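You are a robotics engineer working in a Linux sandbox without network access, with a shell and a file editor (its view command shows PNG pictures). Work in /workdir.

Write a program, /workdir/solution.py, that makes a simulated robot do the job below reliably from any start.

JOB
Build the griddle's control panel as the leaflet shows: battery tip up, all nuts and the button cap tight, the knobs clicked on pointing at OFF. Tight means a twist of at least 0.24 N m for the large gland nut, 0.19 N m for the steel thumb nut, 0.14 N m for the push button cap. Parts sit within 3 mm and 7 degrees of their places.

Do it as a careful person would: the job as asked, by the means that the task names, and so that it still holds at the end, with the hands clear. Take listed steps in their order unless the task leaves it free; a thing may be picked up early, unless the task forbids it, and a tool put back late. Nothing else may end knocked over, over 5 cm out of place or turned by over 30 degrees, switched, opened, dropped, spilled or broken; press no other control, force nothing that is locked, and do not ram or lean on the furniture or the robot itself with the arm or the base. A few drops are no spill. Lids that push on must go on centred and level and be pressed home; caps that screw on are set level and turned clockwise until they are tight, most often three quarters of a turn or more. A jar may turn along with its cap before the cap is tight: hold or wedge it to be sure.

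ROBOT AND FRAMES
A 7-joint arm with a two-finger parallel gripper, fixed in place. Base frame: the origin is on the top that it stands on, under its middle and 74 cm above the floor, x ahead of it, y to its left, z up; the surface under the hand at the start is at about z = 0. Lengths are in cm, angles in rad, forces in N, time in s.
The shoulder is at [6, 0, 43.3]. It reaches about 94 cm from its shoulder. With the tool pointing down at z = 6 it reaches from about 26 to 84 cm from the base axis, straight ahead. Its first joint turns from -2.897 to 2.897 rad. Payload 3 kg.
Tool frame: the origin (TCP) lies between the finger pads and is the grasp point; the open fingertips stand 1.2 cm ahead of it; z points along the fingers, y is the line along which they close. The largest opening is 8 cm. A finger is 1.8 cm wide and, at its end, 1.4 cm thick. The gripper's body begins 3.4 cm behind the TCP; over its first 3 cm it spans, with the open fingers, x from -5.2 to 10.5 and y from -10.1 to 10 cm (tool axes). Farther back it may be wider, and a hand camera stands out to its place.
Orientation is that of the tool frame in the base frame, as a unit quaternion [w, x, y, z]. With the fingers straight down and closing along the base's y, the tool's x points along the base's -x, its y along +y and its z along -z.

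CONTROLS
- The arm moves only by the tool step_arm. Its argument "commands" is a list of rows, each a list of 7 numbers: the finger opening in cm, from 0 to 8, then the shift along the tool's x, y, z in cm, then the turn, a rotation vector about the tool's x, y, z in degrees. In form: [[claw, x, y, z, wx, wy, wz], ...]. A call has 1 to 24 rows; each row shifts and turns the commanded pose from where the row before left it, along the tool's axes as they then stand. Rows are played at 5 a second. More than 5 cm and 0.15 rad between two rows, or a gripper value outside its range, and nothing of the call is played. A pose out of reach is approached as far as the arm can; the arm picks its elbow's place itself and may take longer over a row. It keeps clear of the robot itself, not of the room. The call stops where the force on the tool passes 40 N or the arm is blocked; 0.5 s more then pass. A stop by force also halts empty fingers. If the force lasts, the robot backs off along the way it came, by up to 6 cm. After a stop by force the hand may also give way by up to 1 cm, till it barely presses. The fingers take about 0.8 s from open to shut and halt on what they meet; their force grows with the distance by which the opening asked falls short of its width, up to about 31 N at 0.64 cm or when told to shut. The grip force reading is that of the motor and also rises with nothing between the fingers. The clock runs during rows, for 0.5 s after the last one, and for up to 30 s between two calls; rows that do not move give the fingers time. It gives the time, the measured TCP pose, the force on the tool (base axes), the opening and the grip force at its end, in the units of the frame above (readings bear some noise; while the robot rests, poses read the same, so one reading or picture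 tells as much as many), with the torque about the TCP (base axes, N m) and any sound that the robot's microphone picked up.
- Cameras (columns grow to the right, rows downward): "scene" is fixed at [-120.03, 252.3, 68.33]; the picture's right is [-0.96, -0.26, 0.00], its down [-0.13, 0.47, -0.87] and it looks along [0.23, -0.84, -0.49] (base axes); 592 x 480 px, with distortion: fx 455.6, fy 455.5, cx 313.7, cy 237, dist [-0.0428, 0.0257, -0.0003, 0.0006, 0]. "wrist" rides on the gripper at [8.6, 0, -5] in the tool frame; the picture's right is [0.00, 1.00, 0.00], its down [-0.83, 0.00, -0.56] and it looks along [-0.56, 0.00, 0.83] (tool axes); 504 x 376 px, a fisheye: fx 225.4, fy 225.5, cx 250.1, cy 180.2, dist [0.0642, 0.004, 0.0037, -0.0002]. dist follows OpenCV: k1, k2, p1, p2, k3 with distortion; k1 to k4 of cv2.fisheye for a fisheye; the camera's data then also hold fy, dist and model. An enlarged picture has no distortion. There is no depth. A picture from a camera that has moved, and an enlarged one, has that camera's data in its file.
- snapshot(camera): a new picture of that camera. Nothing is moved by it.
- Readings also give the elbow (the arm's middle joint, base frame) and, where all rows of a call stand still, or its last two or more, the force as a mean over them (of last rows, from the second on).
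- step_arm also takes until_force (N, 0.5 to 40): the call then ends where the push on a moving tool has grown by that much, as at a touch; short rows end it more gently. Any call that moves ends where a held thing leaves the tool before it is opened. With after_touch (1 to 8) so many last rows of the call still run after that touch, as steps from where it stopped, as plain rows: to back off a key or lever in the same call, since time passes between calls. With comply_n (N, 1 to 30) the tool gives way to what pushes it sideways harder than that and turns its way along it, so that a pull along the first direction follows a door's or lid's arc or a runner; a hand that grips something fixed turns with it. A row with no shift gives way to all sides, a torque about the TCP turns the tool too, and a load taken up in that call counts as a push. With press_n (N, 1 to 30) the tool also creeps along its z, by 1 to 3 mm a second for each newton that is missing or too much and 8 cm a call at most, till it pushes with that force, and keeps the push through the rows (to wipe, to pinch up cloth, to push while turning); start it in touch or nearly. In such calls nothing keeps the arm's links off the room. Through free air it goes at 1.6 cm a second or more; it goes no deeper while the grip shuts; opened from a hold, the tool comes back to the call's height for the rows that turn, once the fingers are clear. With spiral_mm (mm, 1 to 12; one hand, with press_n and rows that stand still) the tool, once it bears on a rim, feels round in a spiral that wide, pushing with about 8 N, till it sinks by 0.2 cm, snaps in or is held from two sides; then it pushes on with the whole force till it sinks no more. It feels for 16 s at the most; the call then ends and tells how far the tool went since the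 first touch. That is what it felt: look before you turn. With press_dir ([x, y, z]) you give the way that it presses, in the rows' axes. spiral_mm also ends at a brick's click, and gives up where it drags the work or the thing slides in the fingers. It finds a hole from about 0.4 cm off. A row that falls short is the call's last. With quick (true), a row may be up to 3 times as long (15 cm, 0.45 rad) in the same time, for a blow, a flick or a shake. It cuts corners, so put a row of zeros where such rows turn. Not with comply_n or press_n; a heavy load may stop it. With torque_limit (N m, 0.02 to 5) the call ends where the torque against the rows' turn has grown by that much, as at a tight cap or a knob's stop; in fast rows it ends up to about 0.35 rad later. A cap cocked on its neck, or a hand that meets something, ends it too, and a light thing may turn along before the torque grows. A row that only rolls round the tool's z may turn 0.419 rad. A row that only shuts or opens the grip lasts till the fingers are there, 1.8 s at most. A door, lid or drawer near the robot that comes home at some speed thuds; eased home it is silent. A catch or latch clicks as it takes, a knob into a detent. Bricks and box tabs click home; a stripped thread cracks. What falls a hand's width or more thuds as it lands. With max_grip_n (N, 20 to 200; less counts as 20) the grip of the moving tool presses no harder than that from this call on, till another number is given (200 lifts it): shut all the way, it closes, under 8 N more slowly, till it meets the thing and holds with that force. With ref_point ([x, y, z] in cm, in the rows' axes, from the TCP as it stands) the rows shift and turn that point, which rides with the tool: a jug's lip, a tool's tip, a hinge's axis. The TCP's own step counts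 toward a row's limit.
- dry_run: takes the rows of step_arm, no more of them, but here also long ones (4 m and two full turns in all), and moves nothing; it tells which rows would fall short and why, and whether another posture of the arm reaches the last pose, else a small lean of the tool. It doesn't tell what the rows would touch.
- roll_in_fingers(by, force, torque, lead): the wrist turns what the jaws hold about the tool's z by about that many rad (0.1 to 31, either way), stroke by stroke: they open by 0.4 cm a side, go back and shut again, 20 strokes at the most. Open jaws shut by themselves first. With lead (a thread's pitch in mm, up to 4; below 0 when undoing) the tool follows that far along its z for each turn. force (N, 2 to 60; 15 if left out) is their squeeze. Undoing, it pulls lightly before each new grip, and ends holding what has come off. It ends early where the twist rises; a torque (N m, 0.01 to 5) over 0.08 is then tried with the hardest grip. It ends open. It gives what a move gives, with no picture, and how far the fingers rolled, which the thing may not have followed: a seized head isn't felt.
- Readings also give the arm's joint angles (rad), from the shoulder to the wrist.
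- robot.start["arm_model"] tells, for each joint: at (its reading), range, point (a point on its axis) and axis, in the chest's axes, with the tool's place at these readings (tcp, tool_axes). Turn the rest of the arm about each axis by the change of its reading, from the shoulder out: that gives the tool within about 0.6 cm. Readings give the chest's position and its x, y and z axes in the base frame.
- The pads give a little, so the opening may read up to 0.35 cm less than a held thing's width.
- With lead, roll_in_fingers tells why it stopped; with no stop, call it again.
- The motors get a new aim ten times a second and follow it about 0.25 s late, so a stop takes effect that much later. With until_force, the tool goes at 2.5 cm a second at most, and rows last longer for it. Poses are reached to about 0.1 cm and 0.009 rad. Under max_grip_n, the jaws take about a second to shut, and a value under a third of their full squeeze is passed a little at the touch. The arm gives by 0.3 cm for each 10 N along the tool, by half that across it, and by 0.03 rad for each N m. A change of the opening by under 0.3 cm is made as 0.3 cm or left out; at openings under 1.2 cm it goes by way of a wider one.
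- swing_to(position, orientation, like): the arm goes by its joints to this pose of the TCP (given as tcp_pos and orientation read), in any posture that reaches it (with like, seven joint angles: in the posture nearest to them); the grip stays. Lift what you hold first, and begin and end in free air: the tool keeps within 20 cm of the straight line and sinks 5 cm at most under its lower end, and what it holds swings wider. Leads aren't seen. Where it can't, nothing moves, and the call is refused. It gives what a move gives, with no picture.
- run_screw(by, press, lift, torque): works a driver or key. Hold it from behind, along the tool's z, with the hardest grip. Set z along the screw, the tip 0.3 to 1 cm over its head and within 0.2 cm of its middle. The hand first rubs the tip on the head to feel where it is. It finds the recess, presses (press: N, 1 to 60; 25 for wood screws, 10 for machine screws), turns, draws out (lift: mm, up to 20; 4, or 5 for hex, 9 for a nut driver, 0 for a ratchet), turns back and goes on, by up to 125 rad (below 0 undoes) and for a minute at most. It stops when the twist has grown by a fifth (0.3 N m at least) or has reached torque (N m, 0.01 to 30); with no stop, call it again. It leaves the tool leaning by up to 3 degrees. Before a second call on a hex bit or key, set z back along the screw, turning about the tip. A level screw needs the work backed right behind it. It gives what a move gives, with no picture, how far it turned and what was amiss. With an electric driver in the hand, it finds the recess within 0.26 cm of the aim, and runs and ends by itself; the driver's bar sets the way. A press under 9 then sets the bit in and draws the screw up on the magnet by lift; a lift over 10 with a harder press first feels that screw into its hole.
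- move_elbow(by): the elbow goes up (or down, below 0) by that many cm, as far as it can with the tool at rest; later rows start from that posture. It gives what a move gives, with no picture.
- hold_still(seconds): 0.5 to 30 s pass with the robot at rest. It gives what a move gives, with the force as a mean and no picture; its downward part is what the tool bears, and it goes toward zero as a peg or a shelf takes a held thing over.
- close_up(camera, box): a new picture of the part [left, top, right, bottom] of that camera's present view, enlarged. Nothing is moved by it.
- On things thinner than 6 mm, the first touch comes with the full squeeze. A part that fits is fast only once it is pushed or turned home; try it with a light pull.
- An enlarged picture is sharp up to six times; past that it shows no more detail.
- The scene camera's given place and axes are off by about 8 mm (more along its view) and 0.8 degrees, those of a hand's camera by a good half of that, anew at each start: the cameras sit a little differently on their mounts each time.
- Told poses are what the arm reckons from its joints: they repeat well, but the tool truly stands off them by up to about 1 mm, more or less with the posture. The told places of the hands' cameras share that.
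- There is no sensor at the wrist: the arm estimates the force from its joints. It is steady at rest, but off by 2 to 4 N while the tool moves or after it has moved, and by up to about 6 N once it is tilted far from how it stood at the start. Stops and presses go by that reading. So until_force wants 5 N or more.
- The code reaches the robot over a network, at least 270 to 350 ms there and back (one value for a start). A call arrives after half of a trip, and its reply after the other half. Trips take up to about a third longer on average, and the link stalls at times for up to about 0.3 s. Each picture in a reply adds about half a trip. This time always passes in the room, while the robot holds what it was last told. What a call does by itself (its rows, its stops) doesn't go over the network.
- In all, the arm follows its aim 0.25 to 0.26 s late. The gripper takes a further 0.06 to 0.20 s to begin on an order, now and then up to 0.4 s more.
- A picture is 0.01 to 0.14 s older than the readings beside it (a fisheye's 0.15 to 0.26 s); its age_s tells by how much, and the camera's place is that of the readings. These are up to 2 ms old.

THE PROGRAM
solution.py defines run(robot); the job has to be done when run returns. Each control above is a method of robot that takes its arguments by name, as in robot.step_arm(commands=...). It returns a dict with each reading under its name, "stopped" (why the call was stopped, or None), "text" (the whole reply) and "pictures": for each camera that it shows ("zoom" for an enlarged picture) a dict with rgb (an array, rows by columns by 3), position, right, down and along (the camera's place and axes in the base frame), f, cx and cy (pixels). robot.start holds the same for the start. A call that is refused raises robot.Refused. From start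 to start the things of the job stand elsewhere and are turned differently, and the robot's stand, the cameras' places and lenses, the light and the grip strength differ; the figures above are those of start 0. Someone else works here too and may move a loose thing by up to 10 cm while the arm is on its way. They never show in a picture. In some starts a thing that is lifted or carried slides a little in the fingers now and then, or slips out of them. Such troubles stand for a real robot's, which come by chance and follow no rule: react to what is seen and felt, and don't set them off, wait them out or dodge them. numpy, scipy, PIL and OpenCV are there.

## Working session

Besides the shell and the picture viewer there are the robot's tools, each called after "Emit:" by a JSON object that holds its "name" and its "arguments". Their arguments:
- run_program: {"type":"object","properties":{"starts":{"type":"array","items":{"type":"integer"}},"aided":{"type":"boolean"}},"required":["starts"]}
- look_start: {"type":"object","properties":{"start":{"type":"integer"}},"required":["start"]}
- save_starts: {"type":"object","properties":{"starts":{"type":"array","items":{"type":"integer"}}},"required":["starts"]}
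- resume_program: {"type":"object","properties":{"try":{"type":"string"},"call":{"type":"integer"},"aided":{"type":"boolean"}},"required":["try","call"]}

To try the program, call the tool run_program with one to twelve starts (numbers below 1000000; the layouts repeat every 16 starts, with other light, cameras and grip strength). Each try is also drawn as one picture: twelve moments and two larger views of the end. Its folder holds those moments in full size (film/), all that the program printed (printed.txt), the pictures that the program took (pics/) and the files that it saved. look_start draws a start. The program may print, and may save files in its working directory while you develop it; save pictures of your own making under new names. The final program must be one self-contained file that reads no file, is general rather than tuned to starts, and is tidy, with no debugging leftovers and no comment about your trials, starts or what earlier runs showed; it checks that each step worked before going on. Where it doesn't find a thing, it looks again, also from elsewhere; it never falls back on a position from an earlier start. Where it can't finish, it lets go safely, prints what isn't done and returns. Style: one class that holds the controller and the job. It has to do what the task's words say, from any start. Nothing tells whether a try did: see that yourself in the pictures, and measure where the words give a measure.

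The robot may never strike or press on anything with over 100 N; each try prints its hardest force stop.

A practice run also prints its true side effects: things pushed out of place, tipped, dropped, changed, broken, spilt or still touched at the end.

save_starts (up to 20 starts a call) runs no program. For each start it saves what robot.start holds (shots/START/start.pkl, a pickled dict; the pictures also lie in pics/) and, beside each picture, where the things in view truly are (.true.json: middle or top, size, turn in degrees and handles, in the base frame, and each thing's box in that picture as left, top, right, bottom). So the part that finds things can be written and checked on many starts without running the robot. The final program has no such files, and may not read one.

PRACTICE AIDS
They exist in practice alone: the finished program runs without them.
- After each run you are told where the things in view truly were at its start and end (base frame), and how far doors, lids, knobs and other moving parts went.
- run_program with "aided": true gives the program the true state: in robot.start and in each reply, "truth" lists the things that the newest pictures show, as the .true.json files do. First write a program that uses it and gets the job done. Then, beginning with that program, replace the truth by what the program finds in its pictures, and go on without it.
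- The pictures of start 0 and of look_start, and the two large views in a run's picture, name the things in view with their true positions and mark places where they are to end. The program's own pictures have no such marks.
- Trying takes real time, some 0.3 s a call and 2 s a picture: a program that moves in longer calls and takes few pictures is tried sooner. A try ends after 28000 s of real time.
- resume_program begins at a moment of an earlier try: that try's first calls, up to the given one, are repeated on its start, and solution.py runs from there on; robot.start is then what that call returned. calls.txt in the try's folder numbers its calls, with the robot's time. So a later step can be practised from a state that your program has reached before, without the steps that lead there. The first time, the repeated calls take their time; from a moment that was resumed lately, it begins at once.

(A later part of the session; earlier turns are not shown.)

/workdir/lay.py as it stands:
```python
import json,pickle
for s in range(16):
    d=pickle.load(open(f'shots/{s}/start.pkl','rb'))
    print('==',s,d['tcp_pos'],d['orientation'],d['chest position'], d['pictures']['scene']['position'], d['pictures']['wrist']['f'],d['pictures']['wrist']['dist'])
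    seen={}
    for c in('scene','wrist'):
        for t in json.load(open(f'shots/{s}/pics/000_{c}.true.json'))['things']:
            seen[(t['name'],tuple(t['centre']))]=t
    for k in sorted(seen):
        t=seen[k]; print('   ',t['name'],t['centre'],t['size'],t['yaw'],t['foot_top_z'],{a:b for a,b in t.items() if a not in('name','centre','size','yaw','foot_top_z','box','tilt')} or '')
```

View /workdir/m.png

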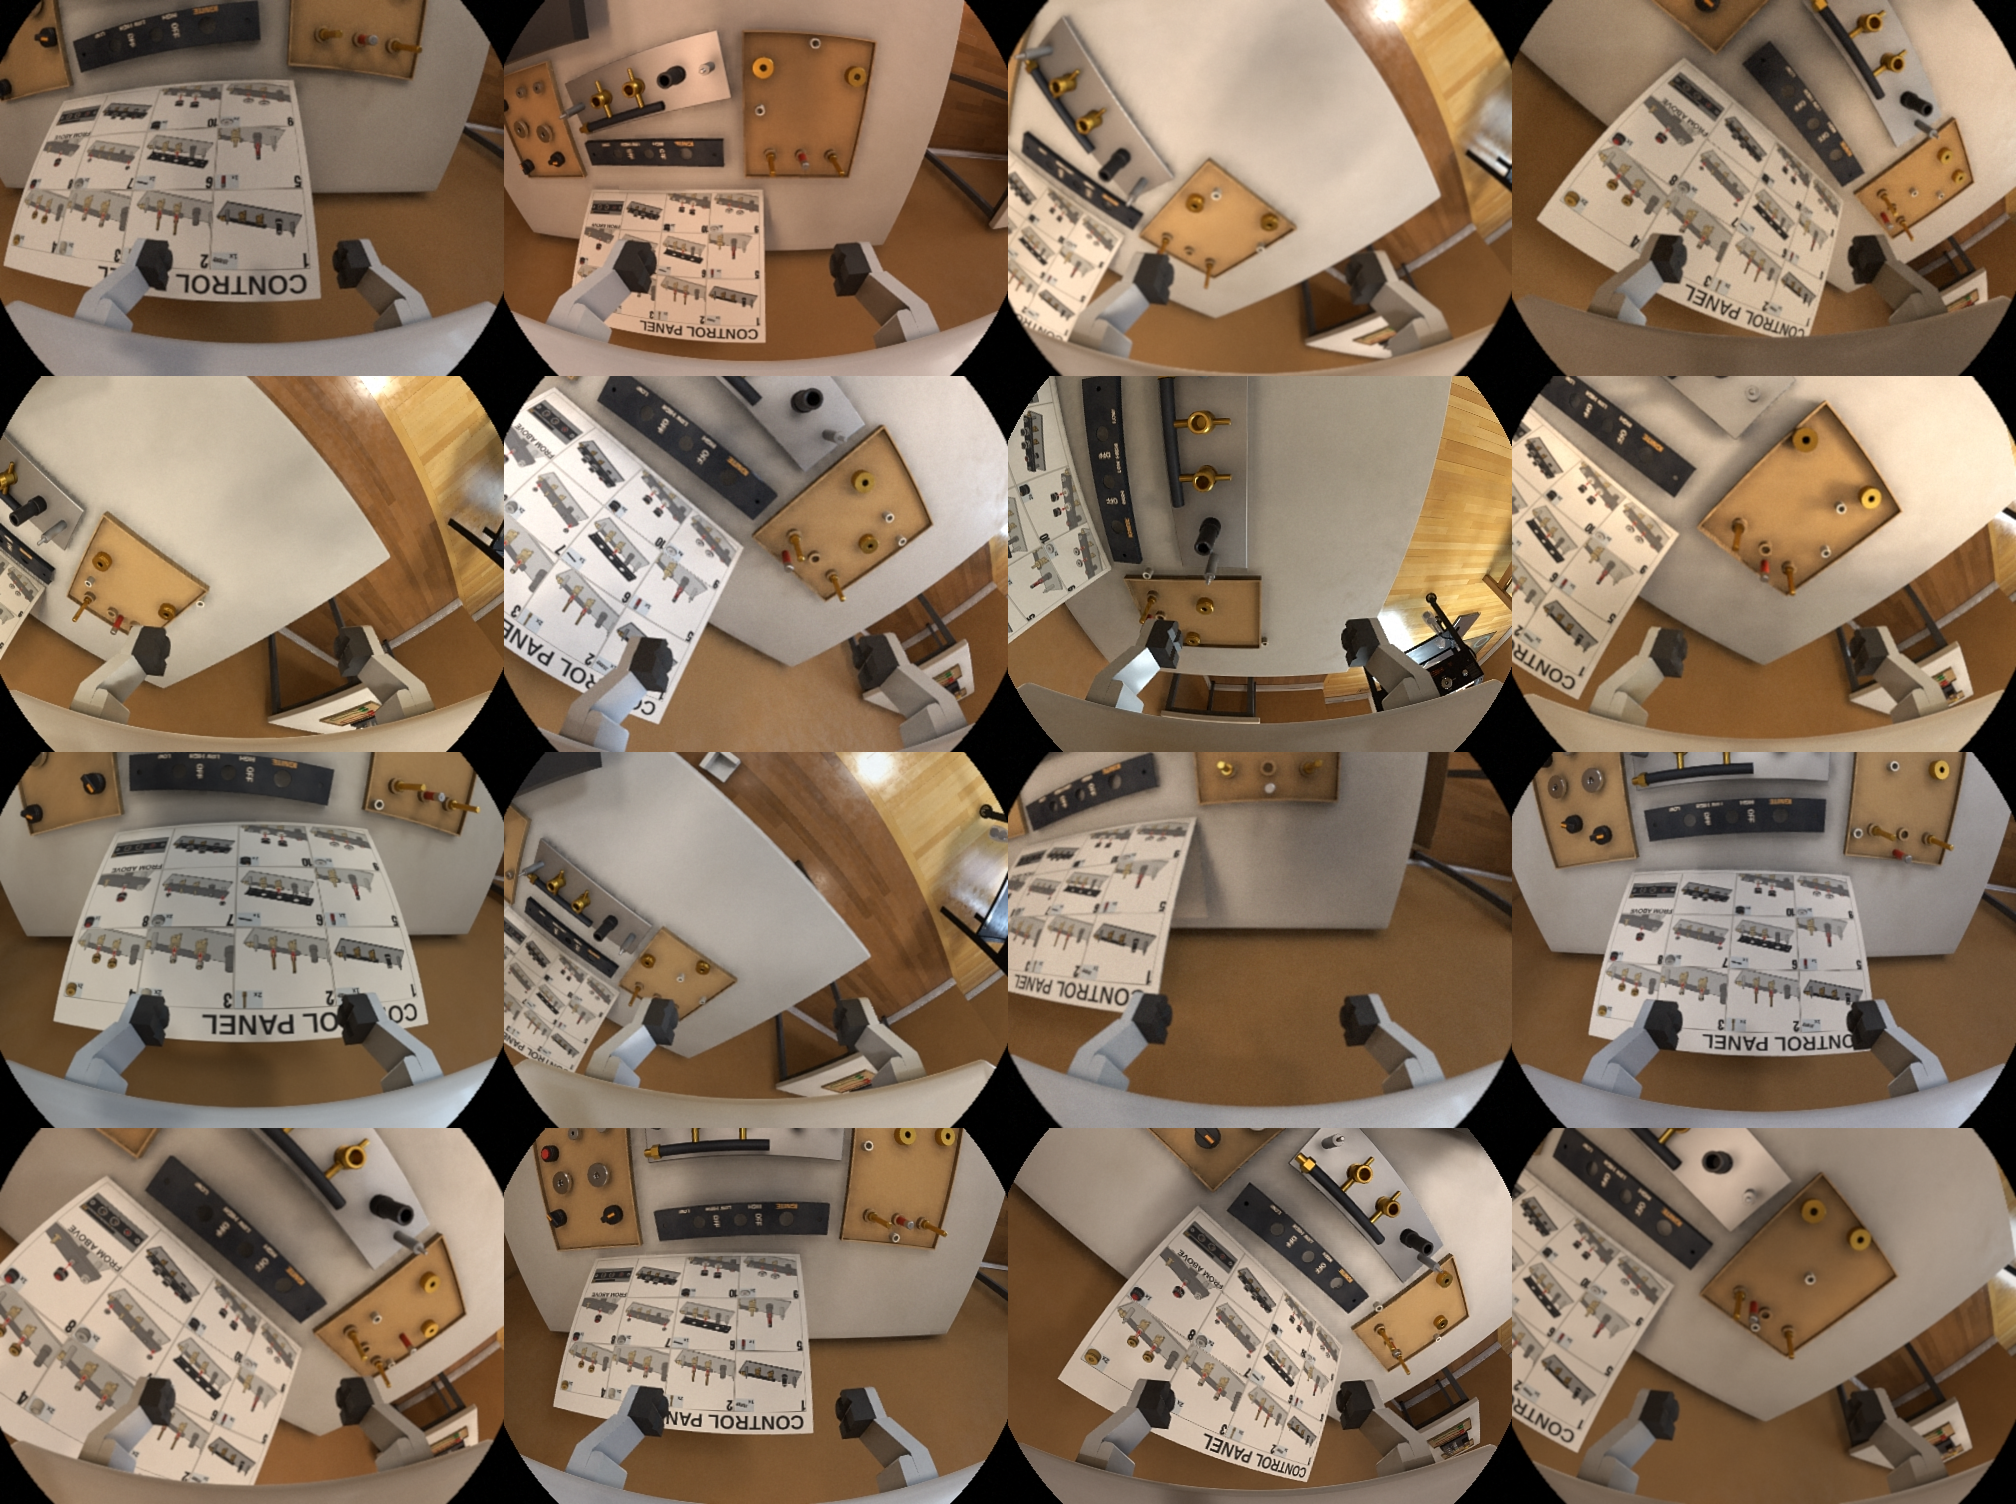

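```bash
cd /workdir; python3 lay.py | tail -n +211
```

```text
== 13 [40.24, 13.39, 35.5] [0.001, 0.0, 1.0, 0.0] [-0.0, 0.0, 43.32] [ -18.91 -126.44   60.95] 225.4 [ 0.0642  0.004   0.0037 -0.0002]
    black fascia panel [39.8, 10.9, 0.7] [30.4, 5.6, 1.4] -88.0 [0.0, 1.4] 
    brass valve spindle [38.0, 34.0, 4.1] [1.6, 1.6, 7.4] -90.0 [0.4, 7.8] 
    brass valve spindle [38.0, 46.0, 4.1] [1.6, 1.6, 7.4] -90.0 [0.4, 7.8] 
    burner knob [35.9, -26.8, 1.8] [3.6, 3.5, 2.8] 34.0 [0.4, 3.3] 
    burner knob [37.2, -12.8, 1.8] [3.6, 3.5, 2.8] -74.0 [0.4, 3.3] 
    chrome bezel [29.2, -23.2, 1.2] [4.4, 4.2, 1.5] -92.0 [0.4, 1.9] 
    chrome bezel [29.5, -14.2, 1.2] [4.4, 4.2, 1.5] -92.0 [0.4, 1.9] 
    gas manifold [23.5, 11.6, 4.0] [31.6, 11.5, 8.0] -90.0 [0.0, 8.0] 
    large gland nut [21.1, 46.7, 1.3] [3.4, 3.2, 1.8] 80.0 [0.4, 2.2] 
    large gland nut [23.0, 38.2, 1.3] [3.4, 3.2, 1.8] 114.0 [0.4, 2.2] 
    push button cap [23.1, -24.9, 1.6] [3.2, 3.1, 2.4] 115.0 [0.4, 2.8] 
    red igniter battery [38.0, 40.0, 2.9] [1.4, 1.4, 5.0] -90.0 [0.4, 5.5] 
    steel thumb nut [21.1, -18.1, 1.2] [2.4, 2.3, 1.5] -92.0 [0.4, 1.9] 
    steel thumb nut [21.3, -11.9, 1.2] [2.4, 2.3, 1.5] -92.0 [0.4, 1.9] 
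    white seal bush [26.2, 31.4, 1.2] [1.6, 1.5, 1.6] -81.0 [0.4, 2.0] 
    white seal bush [41.4, 39.9, 1.2] [1.6, 1.5, 1.6] -154.0 [0.4, 2.0] 
== 14 [33.34, -27.25, 31.98] [0.001, 0.001, 1.0, -0.001] [-0.01, -0.01, 43.3] [131.59 245.28  48.98] 225.4 [ 0.0642  0.004   0.0037 -0.0002]
    black fascia panel [38.2, -18.4, 0.7] [30.4, 5.6, 1.4] -130.0 [0.0, 1.4] 
    brass valve spindle [54.4, 0.7, 4.1] [1.6, 1.6, 7.4] -135.0 [0.4, 7.8] 
    brass valve spindle [62.9, 9.2, 4.1] [1.6, 1.6, 7.4] -135.0 [0.4, 7.8] 
    burner knob [14.4, -40.3, 1.8] [3.6, 3.5, 2.8] 90.0 [0.4, 3.3] 
    burner knob [19.4, -34.3, 1.8] [3.6, 3.5, 2.8] -138.0 [0.4, 3.3] 
    chrome bezel [6.9, -33.9, 1.2] [4.4, 4.2, 1.5] -138.0 [0.4, 1.9] 
    chrome bezel [16.6, -27.2, 1.2] [4.4, 4.2, 1.5] -28.0 [0.4, 1.9] 
    control panel leaflet [51.5, -28.6, 13.3] [42.0, 19.3, 26.5] -135.0 [0.0, 26.5] 
    gas manifold [28.5, -6.7, 4.0] [31.6, 11.5, 8.0] -128.0 [0.0, 8.0] 
    large gland nut [40.9, 12.8, 1.3] [3.4, 3.2, 1.8] 14.0 [0.4, 2.2] 
    large gland nut [52.6, 18.1, 1.3] [3.4, 3.2, 1.8] 150.0 [0.4, 2.2] 
    red igniter battery [58.7, 5.0, 2.9] [1.4, 1.4, 5.0] -135.0 [0.4, 5.5] 
    steel thumb nut [8.1, -26.0, 1.2] [2.4, 2.3, 1.5] -5.0 [0.4, 1.9] 
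    steel thumb nut [12.0, -22.6, 1.2] [2.4, 2.3, 1.5] 156.0 [0.4, 1.9] 
    white seal bush [48.5, -1.8, 0.8] [1.6, 1.5, 1.6] 97.0 [0.0, 1.6] 
    white seal bush [57.7, 20.0, 1.2] [1.6, 1.5, 1.6] 66.0 [0.4, 2.0] 
== 15 [47.95, 7.29, 29.04] [-0.001, 0.0, 1.0, 0.0] [0.0, -0.01, 43.31] [-89.99 -68.71  70.46] 225.4 [ 0.0642  0.004   0.0037 -0.0002]
    black fascia panel [41.1, -12.8, 0.7] [30.4, 5.6, 1.4] -135.0 [0.0, 1.4] 
    brass valve spindle [58.3, 3.7, 4.1] [1.6, 1.6, 7.4] -134.0 [0.4, 7.8] 
    brass valve spindle [66.7, 12.3, 4.1] [1.6, 1.6, 7.4] -134.0 [0.4, 7.8] 
    burner knob [16.4, -36.9, 1.8] [3.6, 3.5, 2.8] -135.0 [0.4, 3.3] 
    burner knob [22.8, -30.5, 1.8] [3.6, 3.5, 2.8] -135.0 [0.4, 3.3] 
    chrome bezel [7.0, -33.3, 1.2] [4.4, 4.2, 1.5] 60.0 [0.4, 1.9] 
    chrome bezel [15.8, -23.4, 1.2] [4.4, 4.2, 1.5] -168.0 [0.4, 1.9] 
    gas manifold [32.3, -3.2, 4.0] [31.6, 11.5, 8.0] -139.0 [0.0, 8.0] 
    large gland nut [44.5, 14.5, 1.3] [3.4, 3.2, 1.8] 164.0 [0.4, 2.2] 
    large gland nut [48.2, 22.0, 1.3] [3.4, 3.2, 1.8] -69.0 [0.4, 2.2] 
    push button cap [3.1, -26.2, 1.6] [3.2, 3.1, 2.4] -135.0 [0.4, 2.8] 
    red igniter battery [60.8, 6.0, 2.9] [1.4, 1.4, 5.0] 81.0 [0.4, 5.5] 
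    steel thumb nut [7.8, -21.5, 1.2] [2.4, 2.3, 1.5] -135.0 [0.4, 1.9] 
    steel thumb nut [14.7, -15.8, 1.2] [2.4, 2.3, 1.5] 58.0 [0.4, 1.9] 
    white seal bush [55.2, 15.1, 1.2] [1.6, 1.5, 1.6] 149.0 [0.4, 2.0] 
    white seal bush [64.9, 6.2, 1.2] [1.6, 1.5, 1.6] 42.0 [0.4, 2.0] 
```

```bash
cd /workdir; mkdir -p dev; cat > dev/base.py <<'E'
import numpy as np, cv2, json, pickle, time
from scipy.spatial.transform import Rotation as Rot

def quat2R(q): return Rot.from_quat([q[1],q[2],q[3],q[0]]).as_matrix()
def R2quat(R):
    q=Rot.from_matrix(R).as_quat(); return [q[3],q[0],q[1],q[2]]
DOWN=np.diag([-1.,1,-1])
def Rz(a): return Rot.from_rotvec([0,0,a]).as_matrix()
def down(yaw,pitch=0): return Rz(yaw)@Rot.from_rotvec([0,-pitch,0]).as_matrix()@DOWN

class Arm:
    def __init__(s,robot):
        s.r=robot; s.last=robot.start; s.claw=8.0
        s.p=np.array(s.last['tcp_pos'],float); s.R=quat2R(s.last['orientation'])
    def upd(s,o):
        s.last=o; s.p=np.array(o['tcp_pos'],float); s.R=quat2R(o['orientation']); return o
    def rows(s,p,R,step=4.5,ang=0.13):
        p=np.array(p,float); rv=Rot.from_matrix(s.R.T@R).as_rotvec()
        n=int(max(1,np.ceil(np.linalg.norm(p-s.p)/step),np.ceil(np.linalg.norm(rv)/ang)))
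        out=[]; Rc=s.R.copy(); dR=Rot.from_rotvec(rv/n).as_matrix()
        for i in range(n):
            out.append([s.claw]+list(Rc.T@(p-s.p)/n)+list(np.degrees(rv/n))); Rc=Rc@dR
        return [[float(v) for v in r] for r in out]
    def go(s,p,R,step=4.5,**k):
        rows=s.rows(p,R,step)
        for i in range(0,len(rows),24):
            o=s.upd(s.r.step_arm(commands=rows[i:i+24],**k))
            if o['stopped']: print('stopped',o['stopped']); break
        return o
E
cat dev/base.py > solution.py; cat >> solution.py <<'E'

def run(robot):
    a=Arm(robot)
    o=a.go([33,25,34],down(0,0.35))
    print(o['text']); print(o.keys(), o['pictures'].keys())
    o=robot.snapshot(camera='wrist'); print(o['text'])
    o=robot.close_up(camera='wrist',box=[120,60,380,260]); print(o['text'], {k:(v if k!='rgb' else v.shape) for k,v in o['pictures']['zoom'].items()})
    for z,x in ((30,47),(22,42),(15,38)):
        for y in (40,30,20,10):
            o=a.go([x,y,z],down(0,0.35))
            o=robot.close_up(camera='wrist',box=[150,50,350,220])
E
```

```text
(no output)
```

Emit:
{"name": "run_program", "arguments": {"starts": [1], "aided": true}}

```text
start 1: the program ran to its end; ended at 30 s after 27 calls; force stops 0; side effects: none; picture: runs/003_start1/film.png
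truly, at the start (base frame, cm): gas manifold middle [24.1, 25.6, 4.0], turned -80.0 degrees; black fascia panel middle [37.3, 25.0, 0.7], turned -92.0 degrees; brass valve spindle middle [38.0, 61.0, 4.1], turned -90.0 degrees; white seal bush middle [17.7, 55.3, 1.2], turned 140.0 degrees; chrome bezel middle [30.9, -1.4, 1.2], turned -23.0 degrees; brass valve spindle middle [38.0, 49.0, 4.1], turned -90.0 degrees; white seal bush middle [29.1, 46.9, 1.2], turned 44.0 degrees; chrome bezel middle [29.0, -9.5, 1.2], turned -90.0 degrees; red igniter battery middle [38.0, 55.0, 2.9], turned -90.0 degrees; large gland nut middle [22.4, 62.9, 1.3], turned -33.0 degrees; steel thumb nut middle [20.7, 1.5, 1.2], turned -90.0 degrees; burner knob middle [37.7, -0.5, 1.8], turned -90.0 degrees; large gland nut middle [21.9, 47.3, 1.3], turned -30.0 degrees; steel thumb nut middle [20.7, -4.7, 1.2], turned -90.0 degrees; burner knob middle [39.2, -13.5, 1.8], turned 3.0 degrees; push button cap middle [22.5, -13.8, 1.6], turned -161.0 degrees
truly, at the end (base frame, cm): gas manifold middle [24.1, 25.6, 4.0], turned -80.0 degrees; black fascia panel middle [37.3, 25.0, 0.7], turned -92.0 degrees; brass valve spindle middle [38.0, 61.0, 4.1], turned -90.0 degrees; chrome bezel middle [30.9, -1.4, 1.2], turned -23.0 degrees; brass valve spindle middle [38.0, 49.0, 4.1], turned -90.0 degrees; chrome bezel middle [29.0, -9.5, 1.2], turned -90.0 degrees; burner knob middle [37.7, -0.5, 1.8], turned -90.0 degrees; large gland nut middle [21.9, 47.3, 1.3], turned -30.0 degrees; burner knob middle [39.2, -13.5, 1.8], turned 3.0 degrees; knob tray middle [29.5, -5.0, 0.7], turned -90.0 degrees; control panel leaflet middle [56.4, 27.0, 13.3], turned -89.0 degrees; burner tray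 middle [20.5, -7.0, -14.4], turned -90.0 degrees
time: 1.9
tcp_pos: [33.0, 25.0, 33.96]
orientation: [0.174, -0.001, 0.985, -0.001]
contact_force: [-0.4, -0.1, -0.2]
wrist_torque: [0.01, 0.03, -0.14]
width: 7.99
grasp_force: 0.1
joint angles: [0.833, -0.513, -0.049, 2.906, -0.529, 0.559, 1.21]
elbow: [0.72, -6.4, 74.89]
joints allow a turn about the tool's z of: [1.571, -5.236]
chest position: [0.01, -0.03, 43.3]
chest axes: [[1.0, -0.0001, 0.0], [0.0001, 1.0, 0.0], [0.0, 0.0, 1.0]]
dict_keys(['stopped', 'text', 'time', 'tcp_pos', 'orientation', 'contact_force', 'wrist_torque', 'width', 'grasp_force', 'joint angles', 'elbow', "joints allow a turn about the tool's z of", 'chest position', 'chest axes', 'truth', 'pictures']) dict_keys([])
taken
1.61 times; it has an f, cx and cy of its own {'position': array([23.18, 24.95, 35.7 ]), 'right': array([-6.0e-04,  1.0e+00, -3.8e-03]), 'down': array([0.5825, 0.0035, 0.8128]), 'along': array([ 0.8128, -0.0018, -0.5825]), 'f': 364.0, 'cx': 252.1, 'cy': 294.7, 'age_s': 0.2, 'rgb': (504, 504, 3)}
```

```bash
cd /workdir; ls runs/003_start1 runs/003_start1/pics runs/003_start1/film; cat runs/003_start1/calls.txt | head -10
```

```text
runs/003_start1:
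calls.txt
film
film.png
pics
printed.txt
solution.py

runs/003_start1/film:
00_0s.png
01_0s.png
02_7s.png
03_7s.png
04_13s.png
05_13s.png
06_19s.png
07_19s.png
08_25s.png
09_25s.png
10_30s.png
11_30s.png

runs/003_start1/pics:
000_scene.json
000_scene.png
000_wrist.json
000_wrist.png
002_wrist.json
002_wrist.png
003_zoom.json
003_zoom.png
005_zoom.json
005_zoom.png
008_zoom.json
008_zoom.png
010_zoom.json
010_zoom.png
012_zoom.json
012_zoom.png
015_zoom.json
015_zoom.png
017_zoom.json
017_zoom.png
019_zoom.json
019_zoom.png
022_zoom.json
022_zoom.png
024_zoom.json
024_zoom.png
027_zoom.json
027_zoom.png
029_zoom.json
029_zoom.png
031_zoom.json
031_zoom.png
1 1.9 s step_arm
2 2.2 s snapshot
3 2.6 s close_up
4 4.6 s step_arm
5 5.0 s close_up
6 6.6 s step_arm
7 6.9 s close_up
8 8.5 s step_arm
9 8.8 s close_up
10 10.4 s step_arm
```

View /workdir/runs/003_start1/film.png

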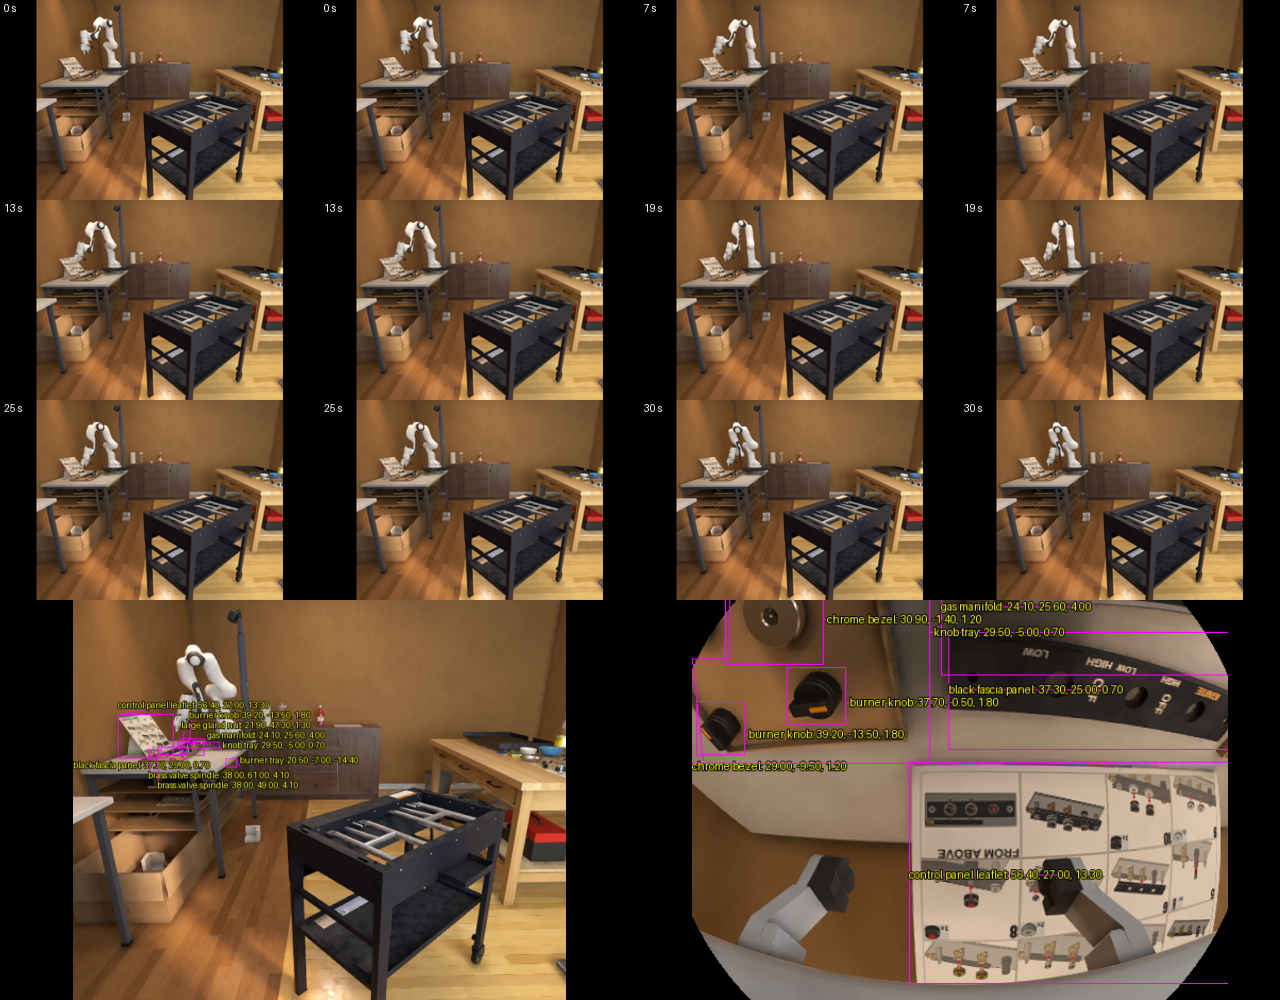

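```bash
cd /workdir; cat > dev/mont.py <<'E'
import sys,cv2,numpy as np
def mont(files,out,cols=4,rot=False,scale=1.0,label=True):
    ims=[cv2.imread(f) for f in files]
    if rot: ims=[i[::-1,::-1].copy() for i in ims]
    ims=[cv2.resize(i,None,fx=scale,fy=scale,interpolation=cv2.INTER_CUBIC if scale>1 else cv2.INTER_AREA) for i in ims]
    h=max(i.shape[0] for i in ims); w=max(i.shape[1] for i in ims)
    rows=(len(ims)+cols-1)//cols
    M=np.zeros((rows*h,min(cols,len(ims))*w,3),np.uint8)
    for k,i in enumerate(ims):
        y,x=(k//cols)*h,(k%cols)*w
        M[y:y+i.shape[0],x:x+i.shape[1]]=i
        if label: cv2.putText(M,files[k].split('/')[-1][:-4],(x+3,y+14),0,0.5,(0,255,255),1)
    cv2.imwrite(out,M)
if __name__=='__main__':
    import argparse
    p=argparse.ArgumentParser(); p.add_argument('f',nargs='+'); p.add_argument('-o',default='/workdir/m.png'); p.add_argument('-c',type=int,default=4); p.add_argument('-r',action='store_true'); p.add_argument('-s',type=float,default=1)
    a=p.parse_args(); mont(a.f,a.o,a.c,a.r,a.s)
E
python3 dev/mont.py -r $(ls runs/003_start1/pics/*zoom.png | tail -12)
```

```text
(no output)
```

View /workdir/m.png

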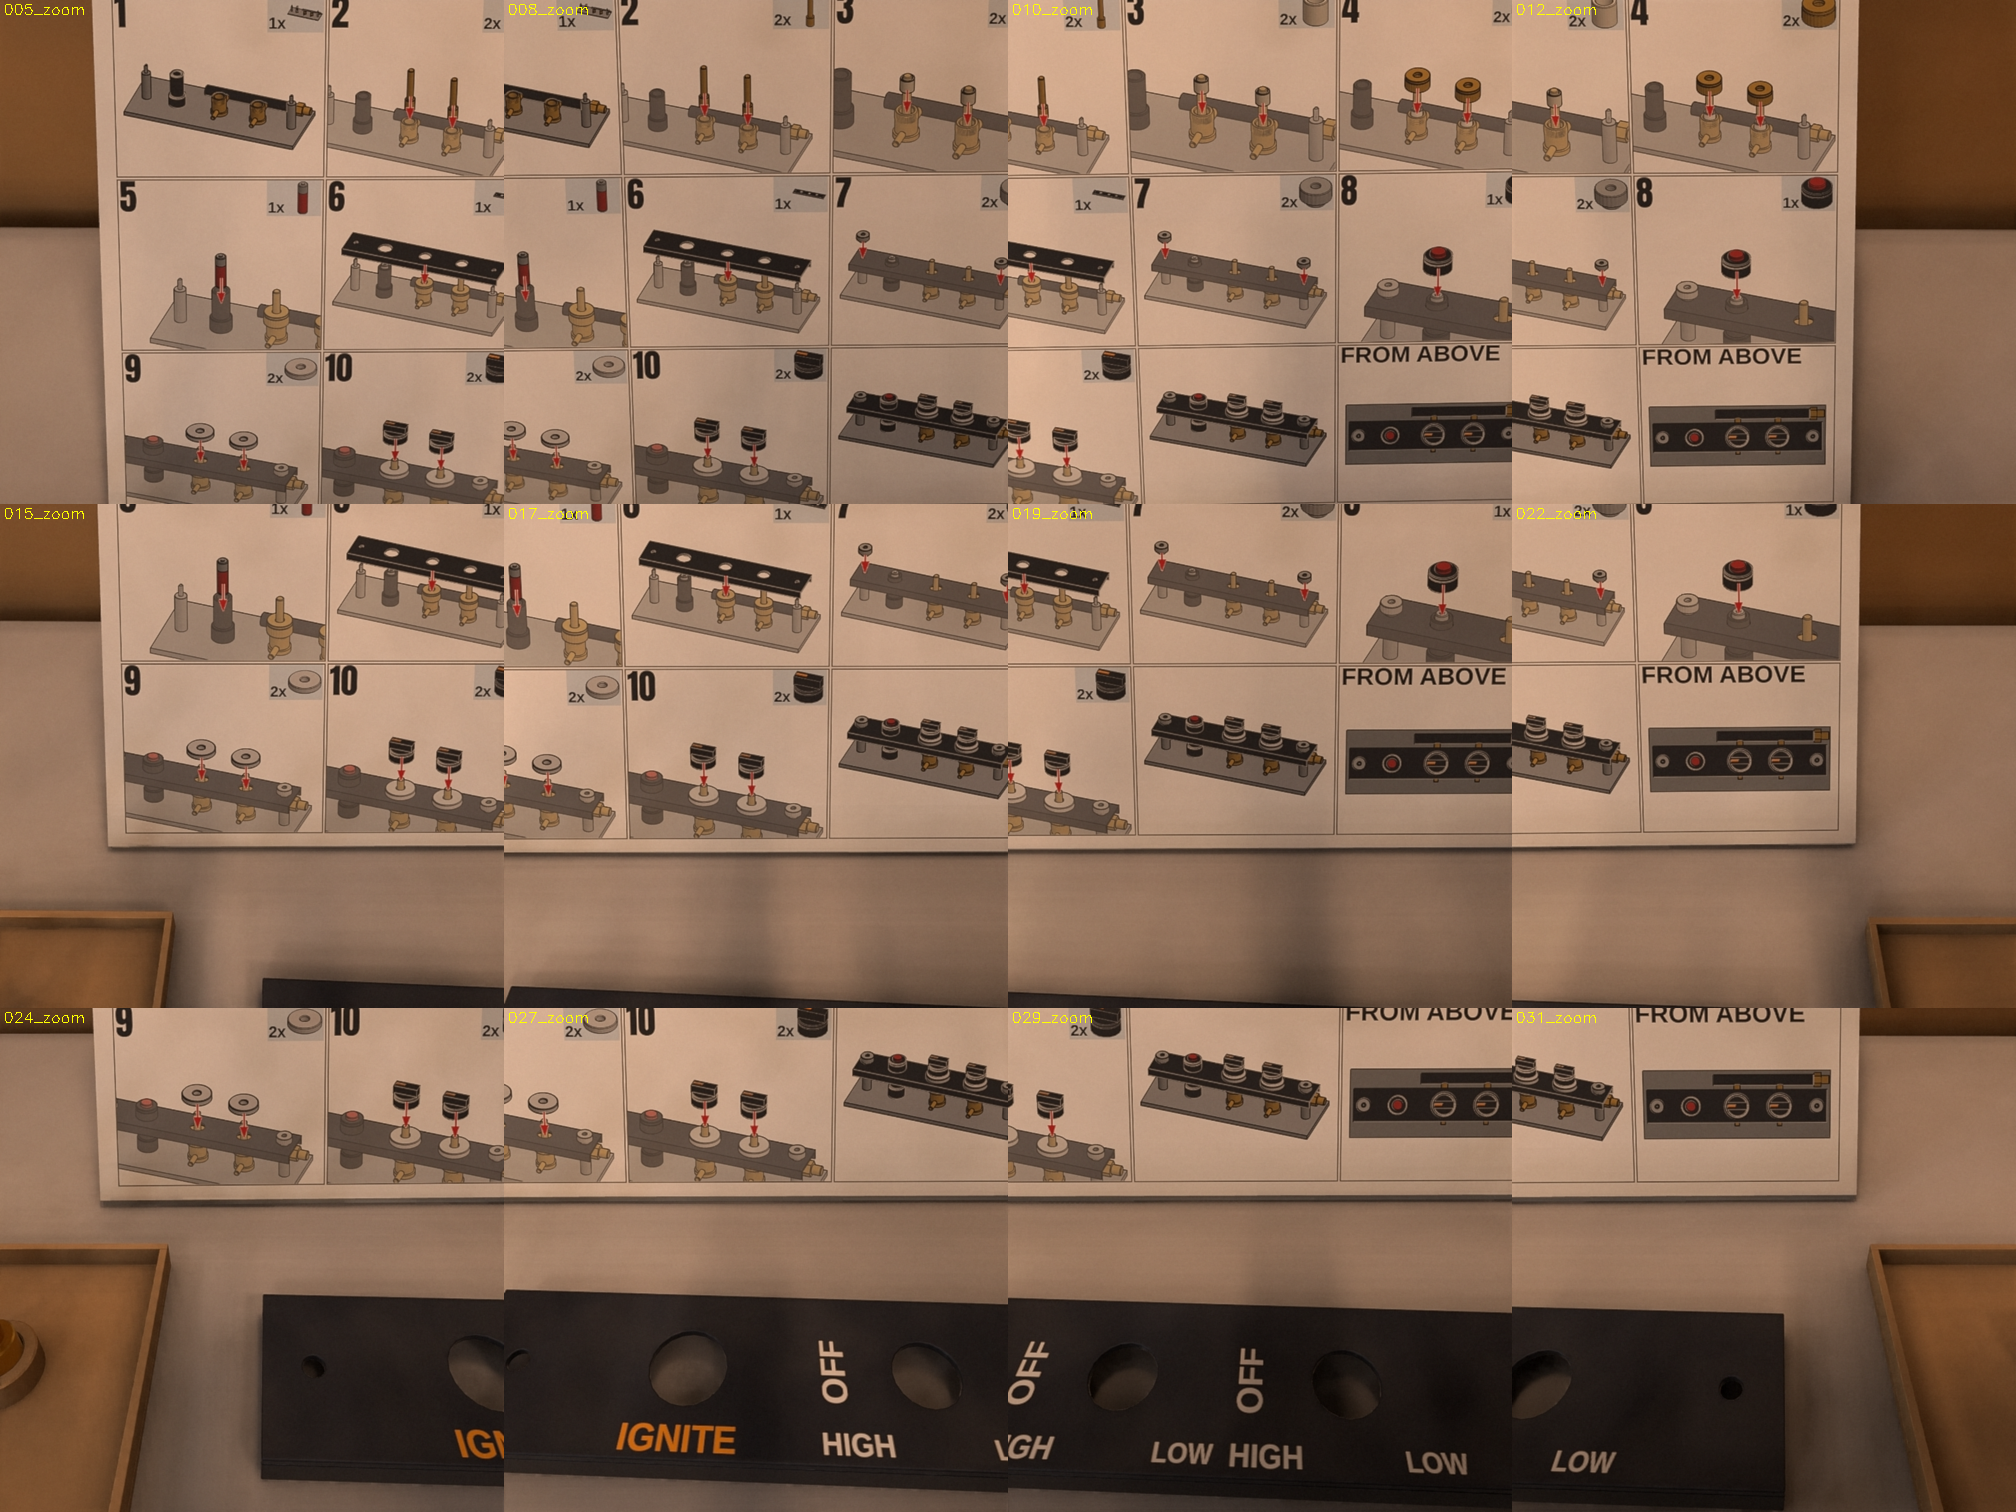

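```bash
cd /workdir; cat >> dev/base.py <<'E'

CAM_P=np.array([8.6,0,-5.0])
_al=np.array([-0.562,0,0.8271]); _al/=np.linalg.norm(_al)
CAM_R=np.array([[0,1,0],np.cross(_al,[0,1,0]),_al]).T
FK=(225.4,225.5,250.1,180.2,[0.0642,0.004,0.0037,-0.0002])
def fish(v):
    v=np.atleast_2d(v); r=np.hypot(v[:,0],v[:,1])+1e-12; th=np.arctan2(r,v[:,2]); k=FK[4]
    d=th*(1+k[0]*th**2+k[1]*th**4+k[2]*th**6+k[3]*th**8)
    return np.c_[FK[2]+FK[0]*d*v[:,0]/r,FK[3]+FK[1]*d*v[:,1]/r]
def zoom(a,P,half):
    c=(a.R@CAM_R).T@(np.array(P,float)-a.p-a.R@CAM_P)
    u=c[:2]/c[2]; h=half/c[2]
    uv=fish(np.array([[u[0]-h,u[1],1],[u[0]+h,u[1],1],[u[0],u[1]-h,1],[u[0],u[1]+h,1]]))
    box=[int(max(0,uv[0,0])),int(max(0,uv[2,1])),int(min(504,uv[1,0]+1)),int(min(376,uv[3,1]+1))]
    return a.r.close_up(camera='wrist',box=box)
def view_pose(P,dist,yaw,pitch=0,off=0):
    R=down(yaw,pitch); al=R@CAM_R@np.array([0,-np.sin(off),np.cos(off)])
    return np.array(P,float)-dist*al-R@CAM_P,R
E
cat dev/base.py > solution.py; cat >> solution.py <<'E'

def run(robot):
    a=Arm(robot)
    def see(P,half,yaw,pitch=0,dist=16,off=0.15):
        p,R=view_pose(P,dist,yaw,pitch,off)
        print(P,p)
        a.go([a.p[0],a.p[1],max(a.p[2],16)],a.R)
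        a.go([p[0],p[1],max(p[2],16)],R)
        a.go(p,R)
        o=zoom(a,P,half)
        return o
    see([38,49,4],4.5,0,0.3,dist=18)
    see([38,49,7],2,0,-0.3)
    see([38,49,4],4.5,1.57,0.3,dist=20)
    see([38,55,3],4,0,0.3,dist=19)
    see([29.1,46.9,1],2,0.8,0)
    see([21.9,47.3,1.3],3,0.8,0)
    see([21.9,47.3,1.3],3,0.8,-0.4)
    M=np.array([24.1,25.6,0]); ex=np.array([np.cos(np.radians(-80)),np.sin(np.radians(-80)),0]); ey=np.array([-ex[1],ex[0],0])
    for u in (-13.4,-7,1.5,8,13.4):
        see(M+u*ex+[0,0,4],4.5,0.2,-0.4,dist=20)
    for u in (-13.4,-7,1.5,8,13.4):
        see(M+u*ex+[0,0,4],4.5,1.2,0.1,dist=22)
    see([37.7,-0.5,1.8],3,0,0)
    see([37.7,-0.5,1.8],3,1.4,0.2)
    see([30.9,-1.4,1.2],3,0,-0.2)
    see([30.9,-1.4,1.2],3,1.4,0.2)
    see([20.7,1.5,1.2],2,1.4,0)
    see([22.5,-13.8,1.6],2.5,0.3,-0.2)
    see([22.5,-13.8,1.6],2.5,-1.2,0.2)
E
```

```text
(no output)
```

Emit:
{"name": "run_program", "arguments": {"starts": [1], "aided": true}}

```text
start 1: the program ran to its end; ended at 114 s after 96 calls; force stops 0; side effects: none; picture: runs/004_start1/film.png
truly, at the start (base frame, cm): gas manifold middle [24.1, 25.6, 4.0], turned -80.0 degrees; black fascia panel middle [37.3, 25.0, 0.7], turned -92.0 degrees; brass valve spindle middle [38.0, 61.0, 4.1], turned -90.0 degrees; white seal bush middle [17.7, 55.3, 1.2], turned 140.0 degrees; chrome bezel middle [30.9, -1.4, 1.2], turned -23.0 degrees; brass valve spindle middle [38.0, 49.0, 4.1], turned -90.0 degrees; white seal bush middle [29.1, 46.9, 1.2], turned 44.0 degrees; chrome bezel middle [29.0, -9.5, 1.2], turned -90.0 degrees; red igniter battery middle [38.0, 55.0, 2.9], turned -90.0 degrees; large gland nut middle [22.4, 62.9, 1.3], turned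 -33.0 degrees; steel thumb nut middle [20.7, 1.5, 1.2], turned -90.0 degrees; burner knob middle [37.7, -0.5, 1.8], turned -90.0 degrees; large gland nut middle [21.9, 47.3, 1.3], turned -30.0 degrees; steel thumb nut middle [20.7, -4.7, 1.2], turned -90.0 degrees; burner knob middle [39.2, -13.5, 1.8], turned 3.0 degrees; push button cap middle [22.5, -13.8, 1.6], turned -161.0 degrees
truly, at the end (base frame, cm): gas manifold middle [24.1, 25.6, 4.0], turned -80.0 degrees; black fascia panel middle [37.3, 25.0, 0.7], turned -92.0 degrees; brass valve spindle middle [38.0, 61.0, 4.1], turned -90.0 degrees; chrome bezel middle [30.9, -1.4, 1.2], turned -23.0 degrees; brass valve spindle middle [38.0, 49.0, 4.1], turned -90.0 degrees; chrome bezel middle [29.0, -9.5, 1.2], turned -90.0 degrees; burner knob middle [37.7, -0.5, 1.8], turned -90.0 degrees; large gland nut middle [21.9, 47.3, 1.3], turned -30.0 degrees; steel thumb nut middle [20.7, -4.7, 1.2], turned -90.0 degrees; burner knob middle [39.2, -13.5, 1.8], turned 3.0 degrees; push button cap middle [22.5, -13.8, 1.6], turned -161.0 degrees; knob tray middle [29.5, -5.0, 0.7], turned -90.0 degrees; burner tray middle [20.5, -7.0, -14.4], turned -90.0 degrees; steel roller middle [15.3, -5.0, -26.5], turned -90.0 degrees; roller tray middle [20.5, -5.0, -27.3], turned -90.0 degrees; steel roller middle [10.1, -5.0, -26.5], turned -90.0 degrees
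[38, 49, 4] [35.46590503 49.         14.97410802]
[38, 49, 7] [42.39756024 49.         15.50969806]
[38, 49, 4] [37.99690013 45.10728518 16.44180988]
[38, 55, 3] [34.78659449 55.         14.70795895]
[29.1, 46.9, 1] [30.27489974 48.10972207 10.42919298]
[21.9, 47.3, 1.3] [23.07489974 48.50972207 10.72919298]
[21.9, 47.3, 1.3] [25.54039217 51.04828815  9.32816155]
[21.77311442 38.79642389  4.        ] [26.71061194 39.79730419 16.02377762]
[22.88446276 32.49365427  4.        ] [27.82196028 33.49453457 16.02377762]
[24.36047227 24.12278837  4.        ] [29.29796979 25.12366867 16.02377762]
[25.48918542 17.72153798  4.        ] [30.42668295 18.72241827 16.02377762]
[26.42688558 12.40357611  4.        ] [31.36438311 13.40445641 16.02377762]
[21.77311442 38.79642389  4.        ] [20.90951927 36.57512623 18.6755272 ]
[22.88446276 32.49365427  4.        ] [22.02086761 30.27235661 18.6755272 ]
[24.36047227 24.12278837  4.        ] [23.49687712 21.90149071 18.6755272 ]
[25.48918542 17.72153798  4.        ] [24.62559027 15.50024032 18.6755272 ]
[26.42688558 12.40357611  4.        ] [25.56329043 10.18227845 18.6755272 ]
[37.7, -0.5, 1.8] [39.38636203 -0.5        11.22919298]
[37.7, -0.5, 1.8] [37.6625147  -0.71733542 11.37626531]
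[30.9, -1.4, 1.2] [34.42603852 -1.4        10.10620848]
[30.9, -1.4, 1.2] [30.8625147  -1.61733542 10.77626531]
[20.7, 1.5, 1.2] [20.98662614  3.16182501 10.62919298]
[22.5, -13.8, 1.6] [ 25.86855326 -12.75798437  10.50620848]
[22.5, -13.8, 1.6] [ 22.42008403 -13.594444    11.17626531]
```

```bash
cd /workdir; f=($(ls runs/004_start1/pics/*zoom.png)); python3 dev/mont.py -r ${f[@]:0:12} -o m.png;  python3 dev/mont.py -r ${f[@]:12:12} -o m2.png
```

```text
(no output)
```

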